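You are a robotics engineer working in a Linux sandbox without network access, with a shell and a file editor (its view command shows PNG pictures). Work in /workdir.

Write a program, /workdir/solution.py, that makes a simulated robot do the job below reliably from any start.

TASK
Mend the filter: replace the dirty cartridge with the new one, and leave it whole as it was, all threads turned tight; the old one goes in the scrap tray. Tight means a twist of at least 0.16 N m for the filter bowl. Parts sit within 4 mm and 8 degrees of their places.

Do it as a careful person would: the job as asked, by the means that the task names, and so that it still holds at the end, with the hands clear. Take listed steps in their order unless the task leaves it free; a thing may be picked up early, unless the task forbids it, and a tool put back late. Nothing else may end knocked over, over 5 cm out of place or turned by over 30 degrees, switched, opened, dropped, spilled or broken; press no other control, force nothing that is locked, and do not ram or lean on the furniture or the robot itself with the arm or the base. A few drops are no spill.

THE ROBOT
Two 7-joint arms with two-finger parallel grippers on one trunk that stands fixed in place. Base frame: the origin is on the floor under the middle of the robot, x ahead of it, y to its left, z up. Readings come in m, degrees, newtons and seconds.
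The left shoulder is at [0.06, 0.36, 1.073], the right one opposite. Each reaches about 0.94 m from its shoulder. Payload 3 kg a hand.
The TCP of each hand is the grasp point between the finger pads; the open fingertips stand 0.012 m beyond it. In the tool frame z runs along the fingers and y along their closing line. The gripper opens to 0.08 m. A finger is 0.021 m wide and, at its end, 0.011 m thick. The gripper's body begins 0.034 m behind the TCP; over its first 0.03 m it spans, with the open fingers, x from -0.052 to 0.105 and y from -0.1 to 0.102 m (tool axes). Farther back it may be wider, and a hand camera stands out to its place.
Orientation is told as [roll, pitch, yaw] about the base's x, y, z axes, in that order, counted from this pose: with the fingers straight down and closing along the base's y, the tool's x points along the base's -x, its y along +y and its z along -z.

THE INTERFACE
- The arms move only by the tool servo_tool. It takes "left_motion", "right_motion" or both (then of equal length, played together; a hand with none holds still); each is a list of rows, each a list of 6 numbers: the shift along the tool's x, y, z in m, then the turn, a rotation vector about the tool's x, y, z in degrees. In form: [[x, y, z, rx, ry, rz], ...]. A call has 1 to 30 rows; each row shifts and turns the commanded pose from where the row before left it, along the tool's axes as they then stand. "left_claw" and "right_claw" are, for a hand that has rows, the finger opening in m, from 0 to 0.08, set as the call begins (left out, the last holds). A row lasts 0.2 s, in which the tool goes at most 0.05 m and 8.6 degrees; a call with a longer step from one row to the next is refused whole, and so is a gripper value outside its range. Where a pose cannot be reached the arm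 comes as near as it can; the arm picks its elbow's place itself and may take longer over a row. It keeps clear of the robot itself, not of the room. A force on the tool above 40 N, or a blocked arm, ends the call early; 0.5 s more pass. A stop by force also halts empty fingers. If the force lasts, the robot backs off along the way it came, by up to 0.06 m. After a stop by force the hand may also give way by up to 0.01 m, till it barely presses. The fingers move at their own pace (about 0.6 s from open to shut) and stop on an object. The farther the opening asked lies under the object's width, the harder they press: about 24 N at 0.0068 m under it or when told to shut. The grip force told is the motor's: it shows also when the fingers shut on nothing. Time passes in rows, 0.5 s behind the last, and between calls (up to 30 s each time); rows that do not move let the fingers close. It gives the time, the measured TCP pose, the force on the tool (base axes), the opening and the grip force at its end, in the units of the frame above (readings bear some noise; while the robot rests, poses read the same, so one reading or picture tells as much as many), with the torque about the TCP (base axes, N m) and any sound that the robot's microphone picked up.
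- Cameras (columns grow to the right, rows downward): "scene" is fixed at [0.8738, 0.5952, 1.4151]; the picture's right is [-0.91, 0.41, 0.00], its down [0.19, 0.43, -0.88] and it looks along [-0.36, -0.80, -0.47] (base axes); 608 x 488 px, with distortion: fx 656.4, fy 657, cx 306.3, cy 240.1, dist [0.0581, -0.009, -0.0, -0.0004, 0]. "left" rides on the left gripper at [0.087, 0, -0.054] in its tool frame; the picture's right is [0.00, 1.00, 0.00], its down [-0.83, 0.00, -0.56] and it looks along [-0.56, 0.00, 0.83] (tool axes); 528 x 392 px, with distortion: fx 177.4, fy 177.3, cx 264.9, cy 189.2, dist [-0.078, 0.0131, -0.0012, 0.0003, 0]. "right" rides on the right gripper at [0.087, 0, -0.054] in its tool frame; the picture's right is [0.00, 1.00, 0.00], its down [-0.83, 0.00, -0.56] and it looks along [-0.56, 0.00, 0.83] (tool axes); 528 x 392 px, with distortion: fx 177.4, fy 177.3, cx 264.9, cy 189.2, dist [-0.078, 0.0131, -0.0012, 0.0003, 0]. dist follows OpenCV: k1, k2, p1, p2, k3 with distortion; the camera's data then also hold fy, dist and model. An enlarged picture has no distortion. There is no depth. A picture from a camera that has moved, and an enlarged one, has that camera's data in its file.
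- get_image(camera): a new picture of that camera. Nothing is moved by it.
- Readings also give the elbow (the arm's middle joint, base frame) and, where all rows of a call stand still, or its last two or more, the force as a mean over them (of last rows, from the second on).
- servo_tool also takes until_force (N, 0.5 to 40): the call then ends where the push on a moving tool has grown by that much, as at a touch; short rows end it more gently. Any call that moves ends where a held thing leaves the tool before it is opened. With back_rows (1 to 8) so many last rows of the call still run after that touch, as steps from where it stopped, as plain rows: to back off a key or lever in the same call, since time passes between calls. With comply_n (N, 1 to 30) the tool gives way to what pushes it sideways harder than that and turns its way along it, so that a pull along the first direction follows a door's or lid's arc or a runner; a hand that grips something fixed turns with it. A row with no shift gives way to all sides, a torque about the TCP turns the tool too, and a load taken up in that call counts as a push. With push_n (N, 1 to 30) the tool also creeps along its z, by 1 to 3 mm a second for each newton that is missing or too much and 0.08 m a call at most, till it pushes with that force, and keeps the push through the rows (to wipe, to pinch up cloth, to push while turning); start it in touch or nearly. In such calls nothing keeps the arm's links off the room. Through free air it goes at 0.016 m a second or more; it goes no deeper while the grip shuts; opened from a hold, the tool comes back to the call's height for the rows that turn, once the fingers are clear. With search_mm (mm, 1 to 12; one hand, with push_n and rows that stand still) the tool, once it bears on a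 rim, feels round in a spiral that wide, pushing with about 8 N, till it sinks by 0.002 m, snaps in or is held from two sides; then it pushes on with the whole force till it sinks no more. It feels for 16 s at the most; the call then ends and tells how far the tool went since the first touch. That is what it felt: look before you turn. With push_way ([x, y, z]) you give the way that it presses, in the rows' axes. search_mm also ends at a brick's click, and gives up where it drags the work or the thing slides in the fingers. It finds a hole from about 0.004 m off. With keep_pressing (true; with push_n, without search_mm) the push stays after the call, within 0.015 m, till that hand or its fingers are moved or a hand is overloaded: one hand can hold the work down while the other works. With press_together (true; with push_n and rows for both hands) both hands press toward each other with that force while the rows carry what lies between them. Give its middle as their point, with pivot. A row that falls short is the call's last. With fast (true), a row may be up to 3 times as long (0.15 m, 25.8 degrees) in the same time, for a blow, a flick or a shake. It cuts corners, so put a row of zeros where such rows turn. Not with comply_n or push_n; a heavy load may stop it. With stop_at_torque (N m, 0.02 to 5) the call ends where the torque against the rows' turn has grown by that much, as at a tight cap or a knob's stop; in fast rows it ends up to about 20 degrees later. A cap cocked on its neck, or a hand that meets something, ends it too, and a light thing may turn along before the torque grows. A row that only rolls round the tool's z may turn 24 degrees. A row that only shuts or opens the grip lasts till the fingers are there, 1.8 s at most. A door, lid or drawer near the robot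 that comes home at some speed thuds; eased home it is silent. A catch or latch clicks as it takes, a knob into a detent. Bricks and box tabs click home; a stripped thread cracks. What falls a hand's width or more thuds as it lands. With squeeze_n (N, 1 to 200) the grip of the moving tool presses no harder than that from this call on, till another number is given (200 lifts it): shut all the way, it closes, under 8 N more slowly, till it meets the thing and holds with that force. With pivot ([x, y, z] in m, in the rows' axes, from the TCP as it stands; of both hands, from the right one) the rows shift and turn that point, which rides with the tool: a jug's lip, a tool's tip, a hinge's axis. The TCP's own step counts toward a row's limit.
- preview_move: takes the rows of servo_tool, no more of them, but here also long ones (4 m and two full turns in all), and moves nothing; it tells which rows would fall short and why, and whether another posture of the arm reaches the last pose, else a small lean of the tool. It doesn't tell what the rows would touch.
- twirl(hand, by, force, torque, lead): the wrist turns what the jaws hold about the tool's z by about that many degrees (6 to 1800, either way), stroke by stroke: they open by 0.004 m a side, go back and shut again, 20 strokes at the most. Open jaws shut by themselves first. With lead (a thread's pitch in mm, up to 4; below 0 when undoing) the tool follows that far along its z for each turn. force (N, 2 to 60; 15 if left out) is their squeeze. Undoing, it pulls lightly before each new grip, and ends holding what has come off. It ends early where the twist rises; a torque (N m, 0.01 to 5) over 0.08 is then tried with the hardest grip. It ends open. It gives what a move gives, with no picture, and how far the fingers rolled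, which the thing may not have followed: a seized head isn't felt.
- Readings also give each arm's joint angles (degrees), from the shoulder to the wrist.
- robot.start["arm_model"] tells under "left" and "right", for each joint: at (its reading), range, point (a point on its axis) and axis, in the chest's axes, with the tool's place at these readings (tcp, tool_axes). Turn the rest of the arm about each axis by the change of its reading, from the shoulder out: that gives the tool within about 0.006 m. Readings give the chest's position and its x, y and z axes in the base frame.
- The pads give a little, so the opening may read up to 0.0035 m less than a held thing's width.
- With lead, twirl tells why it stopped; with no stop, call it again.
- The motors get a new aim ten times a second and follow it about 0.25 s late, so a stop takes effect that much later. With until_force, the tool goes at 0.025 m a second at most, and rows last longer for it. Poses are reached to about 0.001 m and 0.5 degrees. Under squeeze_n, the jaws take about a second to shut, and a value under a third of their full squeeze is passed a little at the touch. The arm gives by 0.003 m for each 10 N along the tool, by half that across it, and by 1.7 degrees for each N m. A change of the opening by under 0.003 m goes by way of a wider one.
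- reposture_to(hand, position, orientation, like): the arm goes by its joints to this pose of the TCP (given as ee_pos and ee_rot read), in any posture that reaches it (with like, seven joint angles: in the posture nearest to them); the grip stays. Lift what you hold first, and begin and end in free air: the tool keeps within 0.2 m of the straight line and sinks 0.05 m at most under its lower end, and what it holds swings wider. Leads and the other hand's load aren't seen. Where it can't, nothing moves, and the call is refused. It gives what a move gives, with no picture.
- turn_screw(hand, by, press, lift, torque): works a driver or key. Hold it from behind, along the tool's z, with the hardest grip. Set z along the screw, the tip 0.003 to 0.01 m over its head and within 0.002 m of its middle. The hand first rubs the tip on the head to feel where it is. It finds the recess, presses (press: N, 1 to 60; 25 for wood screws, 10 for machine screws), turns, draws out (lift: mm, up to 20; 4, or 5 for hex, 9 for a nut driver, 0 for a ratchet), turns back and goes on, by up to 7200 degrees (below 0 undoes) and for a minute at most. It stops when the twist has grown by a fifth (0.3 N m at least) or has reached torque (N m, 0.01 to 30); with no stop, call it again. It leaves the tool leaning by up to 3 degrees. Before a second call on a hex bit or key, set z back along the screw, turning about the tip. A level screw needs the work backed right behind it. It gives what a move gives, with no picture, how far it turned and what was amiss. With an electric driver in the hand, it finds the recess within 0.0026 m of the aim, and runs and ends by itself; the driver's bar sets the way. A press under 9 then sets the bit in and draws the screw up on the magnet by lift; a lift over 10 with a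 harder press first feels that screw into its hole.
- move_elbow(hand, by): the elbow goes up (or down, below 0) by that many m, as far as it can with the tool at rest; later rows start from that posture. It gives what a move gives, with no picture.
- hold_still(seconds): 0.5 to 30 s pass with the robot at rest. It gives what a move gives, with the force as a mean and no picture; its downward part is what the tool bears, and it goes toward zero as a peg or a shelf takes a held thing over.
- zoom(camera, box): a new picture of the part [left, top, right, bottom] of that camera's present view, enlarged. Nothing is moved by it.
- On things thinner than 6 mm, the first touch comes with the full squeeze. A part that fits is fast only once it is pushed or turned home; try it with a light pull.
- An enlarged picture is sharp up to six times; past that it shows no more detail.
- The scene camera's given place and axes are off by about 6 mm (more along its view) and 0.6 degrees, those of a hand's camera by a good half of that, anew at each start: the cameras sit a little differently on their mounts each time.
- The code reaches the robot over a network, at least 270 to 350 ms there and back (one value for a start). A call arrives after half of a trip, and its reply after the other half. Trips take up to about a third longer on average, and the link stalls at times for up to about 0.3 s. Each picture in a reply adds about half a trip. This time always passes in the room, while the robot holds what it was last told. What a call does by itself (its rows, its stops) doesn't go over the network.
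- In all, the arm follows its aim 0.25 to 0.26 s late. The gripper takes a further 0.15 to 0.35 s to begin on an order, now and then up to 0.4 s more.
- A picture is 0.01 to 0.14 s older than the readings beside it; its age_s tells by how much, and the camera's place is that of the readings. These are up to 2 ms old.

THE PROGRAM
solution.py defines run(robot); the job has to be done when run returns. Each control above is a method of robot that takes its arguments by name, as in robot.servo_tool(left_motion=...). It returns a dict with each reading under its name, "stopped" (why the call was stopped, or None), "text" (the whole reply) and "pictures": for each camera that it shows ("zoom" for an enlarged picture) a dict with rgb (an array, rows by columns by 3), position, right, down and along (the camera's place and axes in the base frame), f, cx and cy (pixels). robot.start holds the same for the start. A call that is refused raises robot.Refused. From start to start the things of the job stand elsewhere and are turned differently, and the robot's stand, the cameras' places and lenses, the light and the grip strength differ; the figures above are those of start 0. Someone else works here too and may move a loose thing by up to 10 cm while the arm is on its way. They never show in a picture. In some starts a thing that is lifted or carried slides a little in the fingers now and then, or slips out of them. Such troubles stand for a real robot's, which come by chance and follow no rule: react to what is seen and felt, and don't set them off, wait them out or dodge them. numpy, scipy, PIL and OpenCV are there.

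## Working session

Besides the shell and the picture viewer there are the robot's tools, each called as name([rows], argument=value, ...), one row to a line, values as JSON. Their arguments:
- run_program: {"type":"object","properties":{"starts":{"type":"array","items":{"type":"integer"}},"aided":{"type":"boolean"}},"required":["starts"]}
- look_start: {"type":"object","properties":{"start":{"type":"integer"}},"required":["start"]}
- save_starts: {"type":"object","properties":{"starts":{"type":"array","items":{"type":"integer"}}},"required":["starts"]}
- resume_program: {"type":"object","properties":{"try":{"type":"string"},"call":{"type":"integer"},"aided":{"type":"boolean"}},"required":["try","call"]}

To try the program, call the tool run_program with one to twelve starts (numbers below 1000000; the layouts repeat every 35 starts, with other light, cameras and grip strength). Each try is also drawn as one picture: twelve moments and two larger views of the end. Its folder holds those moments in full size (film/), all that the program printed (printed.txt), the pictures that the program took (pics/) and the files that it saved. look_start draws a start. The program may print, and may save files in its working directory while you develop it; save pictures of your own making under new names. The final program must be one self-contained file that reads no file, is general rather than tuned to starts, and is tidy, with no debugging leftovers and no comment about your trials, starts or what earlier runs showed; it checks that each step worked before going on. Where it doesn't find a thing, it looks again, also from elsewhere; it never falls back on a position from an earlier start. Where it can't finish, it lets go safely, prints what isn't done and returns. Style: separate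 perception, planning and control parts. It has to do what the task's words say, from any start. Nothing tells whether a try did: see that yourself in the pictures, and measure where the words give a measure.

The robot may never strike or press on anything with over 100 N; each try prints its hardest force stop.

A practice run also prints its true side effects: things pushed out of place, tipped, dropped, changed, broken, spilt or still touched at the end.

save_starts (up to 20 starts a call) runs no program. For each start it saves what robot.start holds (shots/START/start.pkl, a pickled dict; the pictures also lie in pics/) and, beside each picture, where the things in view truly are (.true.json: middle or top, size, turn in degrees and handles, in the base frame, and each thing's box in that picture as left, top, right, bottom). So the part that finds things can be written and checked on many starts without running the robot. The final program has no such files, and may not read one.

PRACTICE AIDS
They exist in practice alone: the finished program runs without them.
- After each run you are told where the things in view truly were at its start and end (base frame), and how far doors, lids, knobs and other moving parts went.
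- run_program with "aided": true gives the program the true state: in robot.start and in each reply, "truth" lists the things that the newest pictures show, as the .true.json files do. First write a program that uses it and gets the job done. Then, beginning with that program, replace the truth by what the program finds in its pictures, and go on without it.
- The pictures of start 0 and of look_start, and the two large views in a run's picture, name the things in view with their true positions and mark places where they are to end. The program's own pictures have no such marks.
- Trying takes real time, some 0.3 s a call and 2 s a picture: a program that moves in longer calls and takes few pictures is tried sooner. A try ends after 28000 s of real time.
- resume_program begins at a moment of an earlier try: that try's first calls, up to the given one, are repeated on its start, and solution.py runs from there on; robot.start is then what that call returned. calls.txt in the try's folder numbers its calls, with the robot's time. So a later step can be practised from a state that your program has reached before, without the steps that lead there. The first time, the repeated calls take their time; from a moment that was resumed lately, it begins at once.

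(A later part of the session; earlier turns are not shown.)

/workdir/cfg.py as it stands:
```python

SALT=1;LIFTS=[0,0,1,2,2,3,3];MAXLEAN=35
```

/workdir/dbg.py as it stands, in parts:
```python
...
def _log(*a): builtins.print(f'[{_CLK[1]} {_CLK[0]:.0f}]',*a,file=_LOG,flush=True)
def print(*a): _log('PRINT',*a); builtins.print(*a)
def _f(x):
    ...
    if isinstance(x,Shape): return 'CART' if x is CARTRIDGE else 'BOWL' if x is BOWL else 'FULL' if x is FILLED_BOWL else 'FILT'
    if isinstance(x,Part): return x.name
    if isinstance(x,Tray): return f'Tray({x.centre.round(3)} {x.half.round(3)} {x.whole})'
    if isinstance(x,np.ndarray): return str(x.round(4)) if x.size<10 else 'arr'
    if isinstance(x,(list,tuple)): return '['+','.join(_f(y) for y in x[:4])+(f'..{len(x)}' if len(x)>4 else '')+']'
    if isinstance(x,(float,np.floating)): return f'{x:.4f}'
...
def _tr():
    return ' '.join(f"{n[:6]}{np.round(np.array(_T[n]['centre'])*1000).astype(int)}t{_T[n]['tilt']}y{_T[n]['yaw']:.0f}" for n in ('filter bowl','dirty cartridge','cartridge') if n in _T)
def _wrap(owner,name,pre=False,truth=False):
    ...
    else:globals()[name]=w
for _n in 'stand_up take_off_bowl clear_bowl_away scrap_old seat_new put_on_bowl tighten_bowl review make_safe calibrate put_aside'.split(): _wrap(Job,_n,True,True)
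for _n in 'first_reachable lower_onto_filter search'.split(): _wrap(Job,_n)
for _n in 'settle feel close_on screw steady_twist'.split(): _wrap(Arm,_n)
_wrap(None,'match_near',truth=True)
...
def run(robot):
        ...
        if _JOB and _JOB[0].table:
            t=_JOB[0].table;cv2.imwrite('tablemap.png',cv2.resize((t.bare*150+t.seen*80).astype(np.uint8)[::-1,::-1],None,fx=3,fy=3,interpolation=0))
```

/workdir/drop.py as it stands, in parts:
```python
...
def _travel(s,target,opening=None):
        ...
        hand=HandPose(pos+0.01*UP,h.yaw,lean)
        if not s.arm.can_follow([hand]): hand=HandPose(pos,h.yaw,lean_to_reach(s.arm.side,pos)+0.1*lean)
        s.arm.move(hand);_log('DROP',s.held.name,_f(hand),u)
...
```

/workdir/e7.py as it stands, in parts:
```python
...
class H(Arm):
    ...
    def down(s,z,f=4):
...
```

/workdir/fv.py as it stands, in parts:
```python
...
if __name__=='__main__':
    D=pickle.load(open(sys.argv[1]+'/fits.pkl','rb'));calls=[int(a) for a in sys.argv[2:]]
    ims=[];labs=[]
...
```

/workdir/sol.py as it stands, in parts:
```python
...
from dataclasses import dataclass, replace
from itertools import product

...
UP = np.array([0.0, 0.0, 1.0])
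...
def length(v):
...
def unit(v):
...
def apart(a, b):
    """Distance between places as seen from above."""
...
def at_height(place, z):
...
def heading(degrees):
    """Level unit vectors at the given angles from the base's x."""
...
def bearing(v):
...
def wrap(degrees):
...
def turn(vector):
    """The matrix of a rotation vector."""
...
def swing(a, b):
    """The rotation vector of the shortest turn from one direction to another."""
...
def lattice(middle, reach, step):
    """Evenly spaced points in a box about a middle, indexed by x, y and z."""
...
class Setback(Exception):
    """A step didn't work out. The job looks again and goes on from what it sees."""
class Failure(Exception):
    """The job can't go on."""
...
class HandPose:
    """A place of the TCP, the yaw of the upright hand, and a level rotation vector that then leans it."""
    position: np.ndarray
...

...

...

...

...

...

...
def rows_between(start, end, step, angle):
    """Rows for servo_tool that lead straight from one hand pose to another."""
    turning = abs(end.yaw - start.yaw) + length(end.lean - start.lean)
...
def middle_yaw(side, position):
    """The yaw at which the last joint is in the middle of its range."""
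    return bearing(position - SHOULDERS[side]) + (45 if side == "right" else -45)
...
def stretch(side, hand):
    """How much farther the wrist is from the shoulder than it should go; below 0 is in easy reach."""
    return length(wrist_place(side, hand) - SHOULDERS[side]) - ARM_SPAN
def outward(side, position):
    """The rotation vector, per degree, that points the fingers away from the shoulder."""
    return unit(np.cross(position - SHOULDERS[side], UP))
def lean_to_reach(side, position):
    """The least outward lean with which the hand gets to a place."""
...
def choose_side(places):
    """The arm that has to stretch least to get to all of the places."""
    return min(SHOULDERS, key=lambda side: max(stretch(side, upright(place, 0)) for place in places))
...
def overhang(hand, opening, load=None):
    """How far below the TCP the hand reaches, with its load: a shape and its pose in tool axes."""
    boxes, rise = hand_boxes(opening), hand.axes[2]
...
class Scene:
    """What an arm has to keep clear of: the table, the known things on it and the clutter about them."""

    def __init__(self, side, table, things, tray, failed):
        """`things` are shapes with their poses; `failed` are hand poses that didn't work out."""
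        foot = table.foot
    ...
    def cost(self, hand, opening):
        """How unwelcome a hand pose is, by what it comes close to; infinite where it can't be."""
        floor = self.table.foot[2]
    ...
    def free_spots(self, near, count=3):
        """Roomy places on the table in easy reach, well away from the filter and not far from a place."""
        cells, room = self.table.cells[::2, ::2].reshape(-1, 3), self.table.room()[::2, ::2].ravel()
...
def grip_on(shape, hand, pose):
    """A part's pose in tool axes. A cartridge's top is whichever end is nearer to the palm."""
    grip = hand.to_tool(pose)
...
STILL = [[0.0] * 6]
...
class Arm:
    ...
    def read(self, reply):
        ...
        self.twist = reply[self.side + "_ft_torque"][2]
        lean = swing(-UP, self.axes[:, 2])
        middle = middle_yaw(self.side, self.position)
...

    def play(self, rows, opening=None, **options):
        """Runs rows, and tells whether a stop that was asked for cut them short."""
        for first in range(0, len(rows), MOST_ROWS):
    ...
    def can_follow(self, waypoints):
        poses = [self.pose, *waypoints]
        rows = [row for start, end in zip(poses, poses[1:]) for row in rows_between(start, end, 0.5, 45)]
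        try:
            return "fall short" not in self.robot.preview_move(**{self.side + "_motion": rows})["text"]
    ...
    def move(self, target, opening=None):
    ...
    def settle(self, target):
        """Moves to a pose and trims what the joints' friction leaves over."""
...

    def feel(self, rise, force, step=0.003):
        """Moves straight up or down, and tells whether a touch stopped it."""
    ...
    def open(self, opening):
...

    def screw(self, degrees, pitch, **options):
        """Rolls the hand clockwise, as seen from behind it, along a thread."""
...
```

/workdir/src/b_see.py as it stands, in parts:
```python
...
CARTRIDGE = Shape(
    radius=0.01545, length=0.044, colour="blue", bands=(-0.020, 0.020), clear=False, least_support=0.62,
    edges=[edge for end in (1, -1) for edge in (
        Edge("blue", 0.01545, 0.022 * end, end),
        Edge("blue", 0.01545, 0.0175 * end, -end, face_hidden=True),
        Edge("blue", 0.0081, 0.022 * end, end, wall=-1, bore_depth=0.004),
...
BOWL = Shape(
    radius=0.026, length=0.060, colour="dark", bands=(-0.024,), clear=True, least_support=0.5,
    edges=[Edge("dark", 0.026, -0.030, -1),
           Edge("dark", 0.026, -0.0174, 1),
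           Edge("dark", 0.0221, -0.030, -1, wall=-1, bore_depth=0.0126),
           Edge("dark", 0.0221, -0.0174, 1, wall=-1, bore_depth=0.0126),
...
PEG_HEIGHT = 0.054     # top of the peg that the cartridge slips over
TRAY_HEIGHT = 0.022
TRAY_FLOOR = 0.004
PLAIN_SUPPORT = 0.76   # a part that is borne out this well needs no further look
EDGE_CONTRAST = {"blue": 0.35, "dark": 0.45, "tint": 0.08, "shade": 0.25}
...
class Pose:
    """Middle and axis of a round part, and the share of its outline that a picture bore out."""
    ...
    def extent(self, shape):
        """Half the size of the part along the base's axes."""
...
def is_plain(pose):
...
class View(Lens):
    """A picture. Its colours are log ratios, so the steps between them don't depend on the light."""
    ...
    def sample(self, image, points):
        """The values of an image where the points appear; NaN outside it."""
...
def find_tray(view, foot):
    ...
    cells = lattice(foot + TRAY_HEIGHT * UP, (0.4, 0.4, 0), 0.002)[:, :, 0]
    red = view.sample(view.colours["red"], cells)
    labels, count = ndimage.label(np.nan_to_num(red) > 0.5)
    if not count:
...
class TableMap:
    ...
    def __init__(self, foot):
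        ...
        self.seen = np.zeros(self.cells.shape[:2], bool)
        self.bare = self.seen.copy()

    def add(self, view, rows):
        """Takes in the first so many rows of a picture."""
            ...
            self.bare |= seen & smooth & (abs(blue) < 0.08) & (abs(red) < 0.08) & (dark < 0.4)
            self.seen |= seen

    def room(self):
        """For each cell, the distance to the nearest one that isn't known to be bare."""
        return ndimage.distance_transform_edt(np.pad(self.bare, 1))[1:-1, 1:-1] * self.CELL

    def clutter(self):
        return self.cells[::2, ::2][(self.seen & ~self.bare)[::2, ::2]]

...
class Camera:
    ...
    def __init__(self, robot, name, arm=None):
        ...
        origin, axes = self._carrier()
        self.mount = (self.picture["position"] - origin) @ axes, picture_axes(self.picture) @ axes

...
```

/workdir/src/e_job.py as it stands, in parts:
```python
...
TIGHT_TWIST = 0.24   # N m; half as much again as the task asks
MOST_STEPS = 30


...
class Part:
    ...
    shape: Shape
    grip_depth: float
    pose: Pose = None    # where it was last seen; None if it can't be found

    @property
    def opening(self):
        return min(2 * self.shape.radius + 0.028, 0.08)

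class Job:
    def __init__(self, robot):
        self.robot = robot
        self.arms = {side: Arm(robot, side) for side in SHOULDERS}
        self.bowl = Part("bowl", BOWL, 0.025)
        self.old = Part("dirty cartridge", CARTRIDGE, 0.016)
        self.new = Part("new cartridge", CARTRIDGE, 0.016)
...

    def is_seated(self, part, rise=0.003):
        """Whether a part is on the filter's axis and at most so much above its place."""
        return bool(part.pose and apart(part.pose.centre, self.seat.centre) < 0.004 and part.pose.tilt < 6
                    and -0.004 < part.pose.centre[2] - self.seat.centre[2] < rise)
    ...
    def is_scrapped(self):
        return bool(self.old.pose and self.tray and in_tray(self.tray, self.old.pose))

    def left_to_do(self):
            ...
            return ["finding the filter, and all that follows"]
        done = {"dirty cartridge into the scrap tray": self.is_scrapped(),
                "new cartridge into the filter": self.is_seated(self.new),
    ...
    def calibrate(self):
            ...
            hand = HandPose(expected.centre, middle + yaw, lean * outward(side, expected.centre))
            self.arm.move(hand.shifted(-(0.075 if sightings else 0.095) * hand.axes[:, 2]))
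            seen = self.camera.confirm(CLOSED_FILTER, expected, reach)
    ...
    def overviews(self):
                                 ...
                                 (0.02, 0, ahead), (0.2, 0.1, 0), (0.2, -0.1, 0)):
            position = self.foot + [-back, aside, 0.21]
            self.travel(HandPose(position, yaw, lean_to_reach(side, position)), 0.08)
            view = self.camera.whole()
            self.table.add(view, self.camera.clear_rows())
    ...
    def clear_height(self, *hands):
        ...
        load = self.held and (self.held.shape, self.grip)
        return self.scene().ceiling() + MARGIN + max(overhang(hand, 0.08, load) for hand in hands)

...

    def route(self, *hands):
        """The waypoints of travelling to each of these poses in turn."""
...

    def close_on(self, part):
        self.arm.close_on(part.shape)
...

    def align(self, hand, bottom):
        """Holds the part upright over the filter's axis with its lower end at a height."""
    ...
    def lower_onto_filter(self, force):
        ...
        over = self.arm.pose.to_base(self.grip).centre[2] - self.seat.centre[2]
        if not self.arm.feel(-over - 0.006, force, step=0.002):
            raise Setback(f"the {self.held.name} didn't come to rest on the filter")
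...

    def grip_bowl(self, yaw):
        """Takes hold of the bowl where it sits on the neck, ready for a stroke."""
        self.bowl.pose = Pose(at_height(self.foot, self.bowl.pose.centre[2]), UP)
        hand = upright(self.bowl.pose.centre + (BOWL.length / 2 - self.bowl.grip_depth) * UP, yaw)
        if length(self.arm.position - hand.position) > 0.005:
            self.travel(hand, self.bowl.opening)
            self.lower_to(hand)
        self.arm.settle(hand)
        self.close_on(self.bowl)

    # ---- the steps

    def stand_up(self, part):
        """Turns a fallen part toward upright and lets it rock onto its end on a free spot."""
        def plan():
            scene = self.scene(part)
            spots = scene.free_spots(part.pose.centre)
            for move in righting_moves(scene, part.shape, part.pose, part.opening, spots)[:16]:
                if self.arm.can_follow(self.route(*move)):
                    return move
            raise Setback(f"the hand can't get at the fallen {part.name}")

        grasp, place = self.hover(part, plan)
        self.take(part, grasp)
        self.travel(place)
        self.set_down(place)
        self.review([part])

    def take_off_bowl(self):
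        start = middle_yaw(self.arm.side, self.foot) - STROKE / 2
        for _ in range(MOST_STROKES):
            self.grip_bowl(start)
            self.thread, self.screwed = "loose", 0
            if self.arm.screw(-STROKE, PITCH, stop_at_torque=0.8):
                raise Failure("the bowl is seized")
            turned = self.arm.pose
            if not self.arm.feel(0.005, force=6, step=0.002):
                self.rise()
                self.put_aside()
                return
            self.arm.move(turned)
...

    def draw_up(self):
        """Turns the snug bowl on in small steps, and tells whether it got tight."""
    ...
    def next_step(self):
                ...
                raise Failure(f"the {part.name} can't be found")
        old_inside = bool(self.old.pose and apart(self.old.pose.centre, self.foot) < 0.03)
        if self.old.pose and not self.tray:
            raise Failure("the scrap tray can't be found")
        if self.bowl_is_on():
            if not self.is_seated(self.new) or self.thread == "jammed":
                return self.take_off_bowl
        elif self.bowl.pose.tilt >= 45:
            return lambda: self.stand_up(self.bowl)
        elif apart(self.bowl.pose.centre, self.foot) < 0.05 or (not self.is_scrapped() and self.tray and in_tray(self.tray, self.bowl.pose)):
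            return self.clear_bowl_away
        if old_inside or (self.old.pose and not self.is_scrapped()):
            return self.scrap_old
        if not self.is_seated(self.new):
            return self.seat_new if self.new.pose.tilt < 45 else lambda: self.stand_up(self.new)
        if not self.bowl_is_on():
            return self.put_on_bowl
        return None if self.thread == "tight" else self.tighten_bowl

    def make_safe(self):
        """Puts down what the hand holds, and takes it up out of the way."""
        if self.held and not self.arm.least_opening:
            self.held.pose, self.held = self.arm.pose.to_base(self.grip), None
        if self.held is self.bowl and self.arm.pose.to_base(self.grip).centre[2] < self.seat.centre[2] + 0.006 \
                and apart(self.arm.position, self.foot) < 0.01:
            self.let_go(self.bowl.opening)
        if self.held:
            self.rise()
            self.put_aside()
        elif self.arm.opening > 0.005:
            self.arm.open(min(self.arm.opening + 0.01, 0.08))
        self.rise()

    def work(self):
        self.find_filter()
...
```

View /workdir/v/m.png

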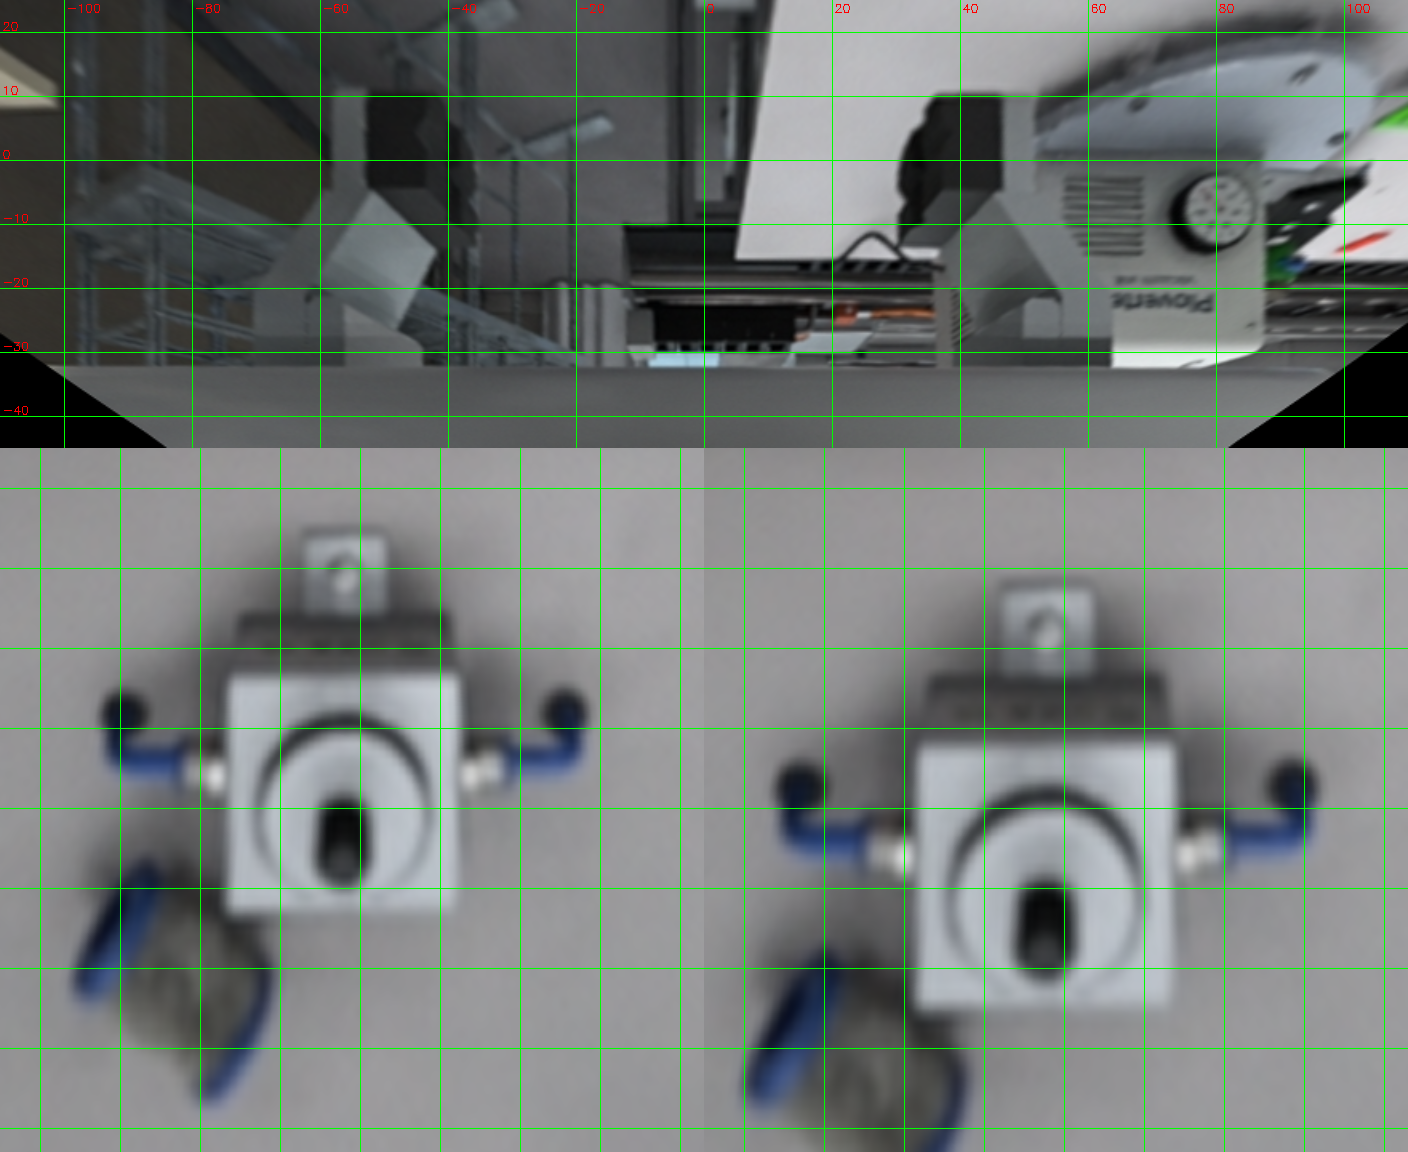

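```bash
cd /workdir && cat > src/c_plan.py <<'E'
# ======================================================================================
# Planning
# ======================================================================================

TOOL_DOWN = np.diag([-1.0, 1.0, -1.0])
SHOULDERS = {"left": np.array([0.06, 0.36, 1.073]), "right": np.array([0.06, -0.36, 1.073])}
WRIST_BACK, WRIST_ASIDE = 0.207, 0.088   # from the TCP to the wrist: along the tool, and across it
ARM_SPAN = 0.705                         # from the shoulder to the wrist, a little short of straight
YAW_SPAN = 135                           # the roll that the last joint has to spare either way
MOST_LEAN = 50
WIDEST = 0.08                            # opening of the fingers
TRAVEL_HEIGHT = 0.135                    # of the TCP over the table, about
MARGIN = 0.020                           # kept under a carried part, which may slide in the fingers
ROCKING = 22                             # let go this far from resting, a part rocks into place

# The tilts at which a part may be let go, each with its handicap.
STANDING = {0: 0, ROCKING / 2: 2, ROCKING: 4}
LYING = {90 + sign * tilt: handicap for tilt, handicap in STANDING.items() for sign in (1, -1)}
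RATHER_STANDING = {**STANDING, **{tilt: 30 + handicap for tilt, handicap in LYING.items()}, 180: 60}

# A way to take a part or to put it down.
Option = namedtuple("Option", "handicap hand opening")


@dataclass(frozen=True)
class HandPose:
    """A place of the TCP, the yaw of the upright hand, and a level rotation vector that then leans it."""
    position: np.ndarray
    yaw: float
    lean: np.ndarray

    @cached_property
    def axes(self):
        return turn(self.lean) @ turn(self.yaw * UP) @ TOOL_DOWN

    def at(self, z):
        return replace(self, position=at_height(self.position, z))

    def shifted(self, by):
        return replace(self, position=self.position + by)

    def backed(self, by):
        return self.shifted(-by * self.axes[:, 2])

    def to_tool(self, pose):
        return replace(pose, centre=(pose.centre - self.position) @ self.axes, axis=pose.axis @ self.axes)

    def to_base(self, pose):
        return replace(pose, centre=self.position + self.axes @ pose.centre, axis=self.axes @ pose.axis)


def upright(position, yaw):
    return HandPose(position, yaw, np.zeros(3))


def middle_yaw(side, position):
    """The yaw at which the last joint is in the middle of its range."""
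    return bearing(position - SHOULDERS[side]) + (45 if side == "right" else -45)


def hand_pose(side, position, axes):
    lean, middle = swing(-UP, axes[:, 2]), middle_yaw(side, position)
    return HandPose(position, middle + wrap(bearing(-turn(-lean) @ axes[:, 0]) - middle), lean)


def is_usable(side, hand):
    return abs(hand.yaw - middle_yaw(side, hand.position)) <= YAW_SPAN and length(hand.lean) <= MOST_LEAN


def rows_between(start, end, step, angle):
    """Rows for servo_tool that lead straight from one hand pose to another."""
    turning = abs(end.yaw - start.yaw) + length(end.lean - start.lean)
    count = int(np.ceil(max(length(end.position - start.position) / step, turning / angle, 1)))
    poses = [HandPose(start.position + share * (end.position - start.position),
                      start.yaw + share * (end.yaw - start.yaw), start.lean + share * (end.lean - start.lean))
             for share in np.linspace(0, 1, count + 1)]
    return [[*map(float, (after.position - before.position) @ before.axes),
             *map(float, Rotation.from_matrix(before.axes.T @ after.axes).as_rotvec(degrees=True))]
            for before, after in zip(poses, poses[1:])]


def rows_through(poses, step, angle):
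    return [row for start, end in zip(poses, poses[1:]) for row in rows_between(start, end, step, angle)]


def wrist_place(side, hand):
    along = hand.axes[:, 2]
    back = hand.position - WRIST_BACK * along
    return back + WRIST_ASIDE * unit(np.cross(along, np.cross(SHOULDERS[side] - back, along)))


def stretch(side, hand):
    """How much farther the wrist is from the shoulder than it should go; below 0 is in easy reach."""
    return length(wrist_place(side, hand) - SHOULDERS[side]) - ARM_SPAN


def outward(side, position):
    """The rotation vector, per degree, that points the fingers away from the shoulder."""
    return unit(np.cross(position - SHOULDERS[side], UP))


def leant_to_reach(side, position, yaw):
    """The hand at a place, with the least outward lean that gets it there."""
    hands = [HandPose(position, yaw, angle * outward(side, position)) for angle in range(0, 31, 3)]
    return next((hand for hand in hands if stretch(side, hand) <= 0), hands[-1])


def choose_side(places):
    """The arm that has to stretch least to get to all of the places."""
    return min(SHOULDERS, key=lambda side: max(stretch(side, upright(place, 0)) for place in places))


def hand_boxes(opening):
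    """Low and high corners, in tool axes, of the two fingertips, their roots, the body and its neck."""
    jaw = opening / 2
    return np.array([[[-0.0105, jaw, -0.008], [0.0105, jaw + 0.015, 0.012]],
                     [[-0.0105, -jaw - 0.015, -0.008], [0.0105, -jaw, 0.012]],
                     [[-0.012, jaw, -0.034], [0.012, jaw + 0.027, -0.008]],
                     [[-0.012, -jaw - 0.027, -0.034], [0.012, -jaw, -0.008]],
                     [[-0.052, -0.102, -0.10], [0.105, 0.102, -0.034]],
                     [[-0.065, -0.065, -0.27], [0.065, 0.065, -0.10]]])


def overhang(hand, opening, load=None):
    """How far below the TCP the hand reaches, with its load: a shape and its pose in tool axes."""
    boxes, rise = hand_boxes(opening), hand.axes[2]
    lowest = np.minimum(boxes[:, 0] * rise, boxes[:, 1] * rise).sum(axis=1).min()
    if load:
        part = hand.to_base(load[1])
        lowest = min(lowest, part.centre[2] - part.extent(load[0])[2] - hand.position[2])
    return -lowest


def cylinder_points(pose, radius, size):
    ring = heading(np.arange(0, 360, 20))[:, :2] @ np.linalg.svd(pose.axis[None])[2][1:]
    disc = np.vstack([radius * ring, radius / 2 * ring[::2]])
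    return (pose.centre + np.linspace(-size / 2, size / 2, 7)[:, None, None] * pose.axis + disc).reshape(-1, 3)


def filter_points(foot, hose_bearing):
    """Points on top of the filter's block, hoses, tabs, neck and peg."""
    tops = [lattice(height * UP, (along, across, 0), 0.006).reshape(-1, 3)
            for along, across, height in ((0.030, 0.030, 0.030), (0.066, 0.006, 0.023), (0.012, 0.048, 0.007))]
    return foot + np.vstack([np.vstack(tops) @ turn(hose_bearing * UP).T,
                             cylinder_points(Pose(0.034 * UP, UP), 0.022, 0.008)[-27:],
                             cylinder_points(Pose(PEG_HEIGHT / 2 * UP, UP), 0.007, PEG_HEIGHT)[::2]])


def tray_points(tray):
    along = np.linspace(-1, 1, 17)
    edges = [np.stack([along, np.full_like(along, end)], axis=1) for end in (-1, 1)]
    rim = np.vstack(edges + [edge[:, ::-1] for edge in edges]) * tray.half @ tray.axes
    return tray.centre + rim + (TRAY_HEIGHT - TRAY_FLOOR) * UP


def in_tray(tray, pose):
    if not (tray and pose):
        return False
    offset = pose.centre - tray.centre
    return bool(np.all(abs(tray.axes @ offset) < tray.half - 0.01) and offset[2] < 0.035)


class Scene:
    """What an arm has to keep clear of: the table, the known things on it and the clutter about them."""

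    def __init__(self, side, table, things, tray, failed):
        """`things` are shapes with their poses; `failed` are hand poses that didn't work out."""
        self.side, self.table, self.tray, self.failed = side, table, tray, failed
        solids = [cylinder_points(pose, shape.radius, shape.length) for shape, pose in things]
        solids += [filter_points(table.foot, table.hose_bearing())] + ([tray_points(tray)] if tray else [])
        self.solids = np.vstack(solids)
        clutter = table.clutter()
        self.clutter = clutter[(apart(clutter, table.foot) > 0.075) & ~self.over_tray(clutter)]

    def over_tray(self, places):
        if not self.tray:
            return np.zeros(len(places), bool)
        return np.all(abs((places - self.tray.centre) @ self.tray.axes.T) < self.tray.half + 0.015, axis=1)

    def ceiling(self):
        return self.solids[:, 2].max()

    def cost(self, hand, opening):
        """How unwelcome a hand pose is, by what it comes close to; infinite where it can't be."""
        floor = self.table.foot[2]
        stretched = max(stretch(self.side, hand), stretch(self.side, hand.at(floor + TRAVEL_HEIGHT)), 0)
        if hand.position[2] - overhang(hand, opening) < floor + 0.002 or stretched > 0.012:
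            return np.inf
        boxes = hand_boxes(opening)

        def gaps(points):
            local = ((points - hand.position) @ hand.axes)[:, None]
            return length(np.maximum(np.maximum(boxes[:, 0] - local, local - boxes[:, 1]), 0))

        distance = apart(self.clutter, hand.position)
        clutter = self.clutter[(distance > CARTRIDGE.radius + 0.008) & (distance < 0.25)]
        fingers = np.sum(gaps(clutter + 0.02 * UP)[:, :2] < 0.006)
        body = np.sum(gaps(clutter + 0.075 * UP)[:, 4:] < 0.005)
        solids = gaps(np.vstack([self.solids, self.solids - 0.012 * UP])).min(axis=1)
        low_wrist = max(floor + 0.15 - wrist_place(self.side, hand)[2], 0)
        failures = sum(apart(hand.position, other.position) < 0.02 and np.trace(hand.axes.T @ other.axes) > 2.7
                       for other in self.failed)
        return (30 * max(1 - solids.min() / 0.012, 0) ** 3 + 5 * np.sqrt(np.sum(solids == 0))
                + 0.5 * fingers + 0.02 * body + 200 * low_wrist + 300 * stretched + 15 * failures)

    def ranked(self, options, yaw):
        """Yields the possible options, best first; among equals, those closest to a yaw."""
        queue = sorted((option.handicap + 0.1 * length(option.hand.lean) + 0.01 * abs(option.hand.yaw - yaw),
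                        False, index) for index, option in enumerate(options))
        while queue:
            cost, complete, index = heappop(queue)
            if complete:
                yield options[index]
            elif np.isfinite(more := self.cost(options[index].hand, options[index].opening)):
                heappush(queue, (cost + more, True, index))

    def free_spots(self, near, count=4):
        """Roomy places on the table in easy reach, well away from the filter and not far from a place."""
        cells, room = self.table.cells[::2, ::2].reshape(-1, 3), self.table.room()[::2, ::2].ravel()
        cells, room = cells[room > 0.03], room[room > 0.03]
        room = np.minimum(room, apart(cells[:, None], self.solids[::3]).min(axis=1))
        cost = (5 * np.maximum(0.075 - room, 0) + 5 * np.maximum(0.125 - apart(cells, self.table.foot), 0)
                + apart(cells, near))
        cost[(room < 0.035) | self.over_tray(cells)] = np.inf
        spots = []
        for spot in cells[np.argsort(cost)[:np.isfinite(cost).sum()]]:
            if (len(spots) < count and all(apart(spot, other) > 0.04 for other in spots)
                    and stretch(self.side, upright(spot + TRAVEL_HEIGHT * UP, 0)) <= 0):
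                spots.append(spot)
        return spots


def grip_on(shape, hand, pose):
    """A part's pose in tool axes. A cartridge's top is whichever end is nearer to the palm."""
    grip = hand.to_tool(pose)
    return replace(grip, axis=-grip.axis) if shape is CARTRIDGE and grip.axis[2] > 0 else grip


def width_in(shape, grip):
    """The part's size between the fingers."""
    return shape.length if abs(grip.axis[1]) > 0.7 else 2 * shape.radius


def opening_for(shape, grip):
    return width_in(shape, grip) + 0.018


def hand_for(shape, grip, spot, yaw, tilt=0.0):
    """The hand pose that rests a held part on a spot at a tilt."""
    righting = swing(upright(spot, yaw).axes @ grip.axis, UP)
    hand = HandPose(np.zeros(3), yaw, righting - tilt * unit(righting))
    part = hand.to_base(grip)
    return hand.shifted(spot + part.extent(shape)[2] * UP - part.centre)


def can_put_down(shape, grip, tilt):
    """Whether the hand stays off the table when it rests a held part on it at a tilt."""
    hand = hand_for(shape, grip, np.zeros(3), 0, tilt)
    return length(hand.lean) <= MOST_LEAN - 4 and hand.position[2] > overhang(hand, opening_for(shape, grip)) + 0.004


def resting_axis(pose):
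    """A part's axis, made truly upright or level where it is nearly so."""
    if abs(pose.axis[2]) > 0.975:
        return np.sign(pose.axis[2]) * UP
    return unit(pose.axis * [1, 1, 0]) if abs(pose.axis[2]) < 0.15 else pose.axis


def grasps(side, shape, pose, to_stand):
    """Ways to take a part across its axis, or a cartridge by its ends. With `to_stand`, those come
    first from which the part can be put down a quarter turn nearer to upright."""
    pose = replace(pose, axis=resting_axis(pose))
    level = unit(np.cross(pose.axis, UP + [1e-6, 0, 0]))
    holds = [(turn(angle * pose.axis) @ level, (-0.012, -0.005, 0.005, 0.012)) for angle in range(0, 360, 15)]
    holds += [(end * pose.axis, (0.0,)) for end in (1, -1) if shape is CARTRIDGE]
    next_tilt = ROCKING + (90 if pose.tilt > 135 else 0)
    options = []
    for (closing, offsets), lean in product(holds, (0, 6, -6, 14, -14, 22, -22, 32, -32, 42, -42)):
        if abs(closing[2]) > 0.52:
            continue
        along = turn(lean * closing) @ unit(closing[2] * closing - UP)
        hand = hand_pose(side, pose.centre, np.column_stack([np.cross(closing, along), closing, along]))
        if not is_usable(side, hand):
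            continue
        central = grip_on(shape, hand, pose)
        for offset, back in product(offsets, (0, 0.004, 0.008)):
            grip = replace(central, centre=back * UP - offset * central.axis)
            if grip.extent(shape)[2] - grip.centre[2] > 0.031:
                continue
            handicap = 400 * abs(offset - 0.005) + 600 * back + 4 * abs(grip.axis[1])
            if to_stand and pose.tilt > ROCKING and not can_put_down(shape, grip, next_tilt):
                handicap += 20
            options.append(Option(handicap, hand.shifted(-hand.axes @ grip.centre), opening_for(shape, grip)))
    return options


def placements(side, shape, grip, spots, first_yaw, tilts):
    """Ways to put a held part down. A lying part is best left with its top toward the arm."""
    options = []
    for (rank, spot), yaw, tilt in product(enumerate(spots), first_yaw + np.arange(-270, 271, 15), tilts):
        if abs(yaw - middle_yaw(side, spot)) <= YAW_SPAN:
            hand = hand_for(shape, grip, spot, yaw, tilt)
            away = (hand.axes @ grip.axis) @ unit((spot - SHOULDERS[side]) * [1, 1, 0]) if tilt in LYING else -1
            if length(hand.lean) <= MOST_LEAN:
                options.append(Option(tilts[tilt] + 0.5 * rank + 3 * (1 + away), hand, opening_for(shape, grip)))
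    return options


E
python - <<'E'
def sub(s,a,b):
    assert s.count(a)==1,(s.count(a),a)
    return s.replace(a,b)
def between(s,a,b,new):
    i=s.index(a);j=s.index(b,i) if b else len(s)
    return s[:i]+new+s[j:]
p='src/a_head.py';s=open(p).read()
s=sub(s,'from itertools import product','from functools import cached_property\nfrom heapq import heappop, heappush\nfrom itertools import islice, product')
open(p,'w').write(s)

p='src/b_see.py';s=open(p).read()
s=sub(s,'''    red = view.sample(view.colours["red"], cells)
    labels, count = ndimage.label(np.nan_to_num(red) > 0.5)''','''    red = -view.sample(view.colours["tint"], cells)
    labels, count = ndimage.label(np.nan_to_num(red) > TRAY_RED)''')
s=sub(s,'PLAIN_SUPPORT =','TRAY_RED = 0.55        # log of red over green\nPLAIN_SUPPORT =')
s=sub(s,'''        self.bare = self.seen.copy()
''','''        self.bare = self.seen.copy()
        self.hose_votes = np.zeros(180)
''')
s=sub(s,'''            self.seen |= seen
''','''            self.seen |= seen
        hoses = self.foot + 0.016 * UP + np.outer((-0.052, -0.046, 0.046, 0.052), heading(np.arange(180))).reshape(4, -1, 3)
        self.hose_votes += np.nan_to_num(view.sample(view.colours["blue"][:rows], hoses)).sum(axis=0)

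    def hose_bearing(self):
        """The way in which the filter's two blue hoses stand out from its block."""
        return float(ndimage.uniform_filter1d(self.hose_votes, 9, mode="wrap").argmax())
''')
s=sub(s,'''        """For each cell, the distance to the nearest one that isn't known to be bare."""
        return ndimage.distance_transform_edt(np.pad(self.bare, 1))[1:-1, 1:-1] * self.CELL
''','''        """For each cell of the bare stretch about the filter, the distance to that stretch's edge."""
        room = ndimage.distance_transform_edt(np.pad(self.bare, 1))[1:-1, 1:-1] * self.CELL
        stretches = ndimage.label(room > 0.012)[0]
        return room * np.isin(stretches, stretches[(apart(self.cells, self.foot) < 0.12) & (stretches > 0)])
''')
open(p,'w').write(s)

p='src/d_ctl.py';s=open(p).read()
s=between(s,'        lean = swing(-UP','\n    def play','''        self.pose = hand_pose(self.side, self.position, self.axes)
''')
s=sub(s,'''        poses = [self.pose, *waypoints]
        rows = [row for start, end in zip(poses, poses[1:]) for row in rows_between(start, end, 0.5, 45)]
''','''        rows = rows_through([self.pose, *waypoints], 0.5, 45)
''')
s=between(s,'    def feel','    def open','''    def feel(self, waypoints, force, step=0.003):
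        """Moves gently through poses, and tells whether a touch stopped it."""
        return self.play(rows_through([self.pose, *waypoints], step, 8), until_force=force)

    def feel_down(self, depth, force, step=0.003):
        return self.feel([self.pose.shifted(-depth * UP)], force, step)

    def pull_free(self):
        """Pulls lightly at the held part and tells whether it follows; if not, eases off again."""
        start = self.pose
        if not self.feel([start.shifted(0.008 * UP)], 6, 0.002) and self.position[2] > start.position[2] + 0.004:
            return True
        self.move(start)
        return False

''')
s=between(s,'    def close_on','    def screw','''    def close_on(self, width):
        self.play(STILL, 0.0)
        if abs(self.opening + 0.002 - width) > 0.005:
            raise Setback("the fingers didn't close on the part")
        self.least_opening = width / 2

''')
open(p,'w').write(s)

p='src/e_job.py';s=open(p).read()
s=between(s,'    grip_depth: float','\n\nclass Job','''    pose: Pose = None   # where it was last seen; None if it can't be found
''')
s=sub(s,'BOWL, 0.025)','BOWL)');s=s.replace('CARTRIDGE, 0.016)','CARTRIDGE)')
s=sub(s,'def is_seated(self, part, rise=0.003)','def is_seated(self, part, rise=0.0035)')
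s=sub(s,'part.pose.tilt < 6','part.pose.tilt < 8')
s=sub(s,'return bool(self.old.pose and self.tray and in_tray(self.tray, self.old.pose))','return in_tray(self.tray, self.old.pose)')
s=sub(s,'self.arm.move(hand.shifted(-(0.075 if sightings else 0.095) * hand.axes[:, 2]))','self.arm.move(hand.backed(0.075 if sightings else 0.095))')
s=sub(s,'''            position = self.foot + [-back, aside, 0.21]
            self.travel(HandPose(position, yaw, lean_to_reach(side, position)), 0.08)
''','''            self.travel(leant_to_reach(side, self.foot + [-back, aside, 0.21], yaw), WIDEST)
''')
s=sub(s,'overhang(hand, 0.08, load)','overhang(hand, WIDEST, load)')
s=between(s,'    def route(','    def align','''    def choose(self, options, without=None):
        """The best option that the arm can travel to."""
        here = self.arm.pose
        for option in islice(self.scene(without).ranked(options, here.yaw), 20):
            height = self.clear_height(here, option.hand)
            if self.arm.can_follow([here.at(height), option.hand.at(height), option.hand]):
                return option
        raise Setback("no pose of the hand fits there")

    def hover(self, part, to_stand):
        """Brings the open hand over a part, following it if it has moved, and gives the pose to take it in."""
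        for _ in range(4):
            expected = part.pose
            grasp = self.choose(grasps(self.arm.side, part.shape, expected, to_stand), without=part)
            self.travel(grasp.hand.backed(APPROACH), grasp.opening)
            part.pose = self.confirm(part, expected, 0.016)
            if not part.pose:
                raise Setback(f"the {part.name} is no longer where it was")
            moved = part.pose.centre - expected.centre
            if abs(resting_axis(part.pose) @ resting_axis(expected)) > 0.995 and length(moved) < 0.006:
                return grasp.hand.shifted(moved)
        raise Setback(f"the {part.name} doesn't keep still")

    def lower_to(self, hand):
        """Lowers the open hand from over a grasp to it, last along the fingers."""
        before = hand.backed(APPROACH)
        self.arm.settle(before.at(self.arm.position[2]))
        if self.arm.feel([before, hand], force=6, step=0.005):
            raise Setback("the hand met something on its way down")

    def close_on(self, part):
        self.arm.close_on(width_in(part.shape, self.arm.pose.to_tool(part.pose)))
        grip = grip_on(part.shape, self.arm.pose, part.pose)
        self.held, self.grip = part, replace(grip, centre=grip.centre * [1, 0, 1])

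    def let_go(self):
        part, self.held = self.held, None
        part.pose = self.arm.pose.to_base(self.grip)
        self.arm.open(opening_for(part.shape, self.grip))

    def pick(self, part, to_stand=True):
        """Goes down to a part, looks that it is between the fingers, and lifts it."""
        hand = self.hover(part, to_stand)
        self.failed.append(hand)
        self.lower_to(hand)
        seen = self.confirm(part, part.pose, 0.008)
        if is_plain(seen) and apart(seen.centre, part.pose.centre) > 0.002:
            hand, part.pose = hand.shifted((seen.centre - part.pose.centre) * [1, 1, 0]), seen
        self.arm.settle(hand)
        self.close_on(part)
        if not self.arm.pull_free():
            raise Setback(f"the {part.name} is stuck")
        self.failed.pop()
        self.rise()

    def go_over(self, spots, tilts):
        """Carries the held part over the best of some spots, and gives the pose that rests it there."""
        hand = self.choose(placements(self.arm.side, self.held.shape, self.grip, spots, self.arm.pose.yaw, tilts)).hand
        self.travel(hand)
        return hand

    def set_down(self, hand):
        """Lowers the held part from over a placement until it rests, lets go, and looks how it stays."""
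        part = self.held
        self.failed.append(hand)
        self.arm.move(hand.shifted(0.03 * UP))
        if not self.arm.feel_down(0.042, force=4):
            raise Setback(f"nothing bore the {part.name}")
        self.failed.pop()
        self.let_go()
        self.rise()
        self.expect(part, part.pose)

    def expect(self, part, pose):
        """Looks whether a part has come to rest as meant, and where it is if not."""
        seen = self.confirm(part, pose, 0.012)
        part.pose = seen or pose
        if not seen or abs(seen.axis @ pose.axis) < 0.99:
            self.review([part])

    def put_aside(self):
        """Puts the held part on a free spot of the table, as upright as the grip allows."""
        self.set_down(self.go_over(self.scene().free_spots(self.arm.position), RATHER_STANDING))

''')
s=sub(s,'self.arm.feel(-over - 0.006, force, step=0.002)','self.arm.feel_down(over + 0.006, force, step=0.002)')
s=between(s,'    def grip_bowl','    def draw_up','''    def grip_bowl(self, yaw):
        """Takes hold of the bowl where it sits on the neck, ready for a stroke."""
        self.bowl.pose = Pose(at_height(self.foot, self.bowl.pose.centre[2]), UP)
        hand = upright(self.bowl.pose.centre + 0.005 * UP, yaw)
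        if length(self.arm.position - hand.position) > 0.005:
            self.travel(hand, WIDEST)
            self.lower_to(hand)
        self.arm.settle(hand)
        self.close_on(self.bowl)

    # ---- the steps

    def take_off_bowl(self):
        start = middle_yaw(self.arm.side, self.foot) - STROKE / 2
        for _ in range(MOST_STROKES):
            self.grip_bowl(start)
            self.thread, self.screwed = "loose", 0
            if self.arm.screw(-STROKE, PITCH, stop_at_torque=0.8):
                raise Failure("the bowl is seized")
            if self.arm.pull_free():
                self.rise()
                self.put_aside()
                return
            self.let_go()
        raise Failure("the bowl doesn't come off")

    def move_aside(self, part):
        """Takes a part that has fallen or is in the way to a free spot, and turns it toward upright."""
        self.pick(part)
        self.put_aside()

    def scrap_old(self):
        self.pick(self.old, to_stand=False)
        for _ in range(3):
            hand = self.go_over([self.tray.centre], {**STANDING, **LYING})
            expected, self.tray = self.tray, find_tray(self.camera.whole(), self.foot)
            if not self.tray:
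                break
            if apart(self.tray.centre, expected.centre) < 0.015:
                self.set_down(hand)
                return
        raise Setback("the tray is no longer where it was")

    def seat_new(self):
        self.pick(self.new)
        hand = self.go_over([self.seat.centre - CARTRIDGE.length / 2 * UP], {0: 0})
        for _ in range(3):
            self.align(hand, self.foot[2] + PEG_HEIGHT + 0.008)
            if self.lower_onto_filter(force=7) < 0.010:
                self.let_go()
                self.rise()
                self.expect(self.new, self.seat)
                return
            self.arm.move(self.arm.pose.shifted(0.015 * UP))
        raise Setback("the new cartridge doesn't go over the peg")

    def put_on_bowl(self):
        self.pick(self.bowl)
        hand = self.go_over([self.seat.centre - BOWL.length / 2 * UP], {0: 0})
        self.align(hand, self.seat.centre[2] + CARTRIDGE.length / 2 + 0.008)
        for _ in range(3):
            self.align(hand, self.foot[2] + PEG_HEIGHT - 0.004)
            if self.lower_onto_filter(force=5) < 0.0065:
                self.let_go()
                self.rise()
                self.expect(self.bowl, self.bowl.pose)
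                self.expect(self.new, self.seat)
                return
            self.arm.move(self.arm.pose.shifted(0.010 * UP))
        raise Setback("the bowl doesn't go over the neck")

    def tighten_bowl(self):
        start = middle_yaw(self.arm.side, self.foot) + STROKE / 2
        for _ in range(MOST_STROKES):
            self.grip_bowl(start)
            snug = self.arm.screw(STROKE, PITCH, stop_at_torque=0.15)
            self.screwed += start - self.arm.pose.yaw
            cocked = snug and self.screwed < THREAD - STROKE
            tight = snug and not cocked and self.draw_up()
            self.let_go()
            if tight or cocked:
                break
        self.thread = "tight" if tight else "jammed"
        self.rise()
        self.expect(self.bowl, self.seat)

''')
s=between(s,'        old_inside =','    def work','''        if self.old.pose and not self.tray:
            raise Failure("the scrap tray can't be found")
        if self.bowl_is_on():
            if not self.is_seated(self.new) or self.thread == "jammed":
                return self.take_off_bowl
        elif (self.bowl.pose.tilt > ROCKING or apart(self.bowl.pose.centre, self.foot) < 0.05
              or in_tray(self.tray, self.bowl.pose)):
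            return lambda: self.move_aside(self.bowl)
        if self.old.pose and not self.is_scrapped():
            return self.scrap_old
        if not self.is_seated(self.new):
            return self.seat_new if self.new.pose.tilt <= ROCKING else lambda: self.move_aside(self.new)
        if not self.bowl_is_on():
            return self.put_on_bowl
        return None if self.thread == "tight" else self.tighten_bowl

    def make_safe(self):
        """Puts down what the hand holds, and takes the hand up out of the way."""
        if self.held and not self.arm.least_opening:
            self.held.pose, self.held = self.arm.pose.to_base(self.grip), None
        if self.held and not self.arm.pull_free():
            self.let_go()
        if self.held:
            self.rise()
            self.put_aside()
        elif self.arm.opening > 0.005:
            self.arm.open(min(self.arm.opening + 0.006, WIDEST))
        self.rise()

''')
s=sub(s,'MOST_STEPS = 30','MOST_STEPS = 30\nAPPROACH = 0.035     # the last part of the way to a grasp, which goes along the fingers')
open(p,'w').write(s)

p='dbg.py';s=open(p).read()
s=sub(s,"stand_up take_off_bowl clear_bowl_away","move_aside take_off_bowl")
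s=sub(s,"first_reachable lower_onto_filter","choose lower_onto_filter")
s=sub(s,"settle feel close_on","settle feel pull_free close_on")
s=sub(s,"    if isinstance(x,Part)","    if isinstance(x,Option): return f'O({x.handicap:.1f} {_f(x.hand)} {x.opening:.3f})'\n    if isinstance(x,Part)")
s=sub(s,"','.join(_f(y) for y in x[:4])+(f'..{len(x)}' if len(x)>4 else '')","(','.join(_f(y) for y in x) if len(x)<5 else f'..{len(x)}')")
s=sub(s,"            t=_JOB[0].table;","            t=_JOB[0].table;_log('hose',t.hose_bearing());pickle.dump(t.__dict__,open('table.pkl','wb'));")
open(p,'w').write(s)
p='drop.py';s=open(p).read()
s=sub(s,"HandPose(pos,h.yaw,lean_to_reach(s.arm.side,pos)+0.1*lean)","leant_to_reach(s.arm.side,pos,h.yaw)")
open(p,'w').write(s)
E
./mk.sh dbg.py cfg.py drop.py
cat > t_tray.py <<'E'
from sol import *
import json,glob
def load(p):
    j=json.load(open(p.replace('.png','.json')));j['rgb']=cv2.imread(p)[...,::-1];return j
for d in sorted(glob.glob('runs/01[45]_*')):
    import pickle
    T=pickle.load(open(d+'/fits.pkl','rb'))[0]['truth'];F=np.array(T['filter bowl']['centre'])-0.06*UP;tc=np.array(T['scrap tray']['centre'])
    out=[];tm=TableMap(F)
    for p in sorted(glob.glob(d+'/pics/*t.png'))[3:9]:
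        j=load(p);v=View(j,np.array(j['position']));t=find_tray(v,F)
        tint=-v.sample(v.colours['tint'],lattice(tc+0.011*UP,(0.03,0.03,0),0.004))
        out.append(t and f"{apart(t.centre,tc)*1000:.0f}/{np.sort(t.half*1000).round().astype(int)}{'w' if t.whole else '-'} {np.nanmedian(tint):.2f}")
        if len(out)==1: tm.add(v,230)
    print(d[5:],tm.hose_bearing(),*out)
E
python t_tray.py
```

```text
014_start0 90.0 4/[49 59]w 0.89 4/[50 59]w 0.89 4/[49 59]w 0.84
014_start15 90.0 3/[48 58]w 0.96 2/[50 57]w 0.87 3/[48 58]w 0.89 3/[48 58]w 0.89
014_start16 90.0 5/[50 60]w 0.88 5/[51 61]w 0.79 5/[50 60]w 0.80 5/[50 60]w 0.80
014_start17 91.0 6/[49 59]w 0.91 7/[50 59]w 0.98 5/[49 59]w 0.84
014_start22 90.0 3/[49 59]w 0.94 3/[50 59]w 0.80 3/[49 59]w 0.88
014_start26 92.0 4/[50 61]w 0.92 3/[51 60]w 0.95 5/[51 61]w 0.78 5/[51 61]w 0.78 5/[51 61]w 0.78
014_start30 84.0 7/[49 59]w 0.87 8/[49 59]w 0.79 7/[49 59]w 0.80
014_start33 90.0 2/[48 58]w 0.85 2/[48 57]w 0.96 2/[48 57]w 0.78
014_start4 90.0 1/[49 59]w 0.93 1/[49 59]w 0.93 3/[49 59]w 0.85 1/[49 59]w 0.88 1/[49 59]w 0.88 1/[49 59]w 0.88
014_start8 90.0 2/[49 58]w 1.01 4/[50 59]w 0.95 2/[49 58]w 0.93
015_start0 90.0 3/[49 59]w 0.89 5/[50 59]w 0.83 4/[49 59]w 0.84 4/[49 59]w 0.85
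015_start1 91.0 7/[50 60]w 0.97 7/[50 60]w 0.97 6/[51 60]w 0.88 8/[50 60]w 0.88
015_start15 90.0 3/[48 58]w 0.95 3/[49 58]w 0.95 2/[49 57]w 0.82 3/[48 58]w 0.89
015_start17 91.0 6/[49 59]w 0.90 5/[50 59]w 0.82 6/[49 59]w 0.84 6/[49 59]w 0.83 6/[49 59]w 0.83 6/[49 59]w 0.84
015_start2 90.0 1/[49 59]w 0.90 1/[49 59]w 0.91 2/[51 60]w 0.83 1/[49 59]w 0.83
015_start28 91.0 6/[50 59]w 0.90 6/[50 59]w 0.78 6/[49 59]w 0.84 6/[49 59]w 0.83 6/[49 59]w 0.84 6/[49 59]w 0.84
015_start3 90.0 5/[50 61]w 0.90 5/[51 61]w 0.90 4/[52 62]w 0.84 5/[50 60]w 0.81
015_start4 90.0 1/[49 59]w 0.92 3/[50 59]w 0.87 1/[49 59]w 0.88 1/[49 59]w 0.88
015_start5 89.0 4/[51 61]w 0.89
015_start8 90.0 2/[49 58]w 1.01 3/[49 59]w 1.01 4/[49 59]w 0.97 4/[49 59]w 0.98 4/[49 59]w 0.96 2/[49 58]w 1.01
```

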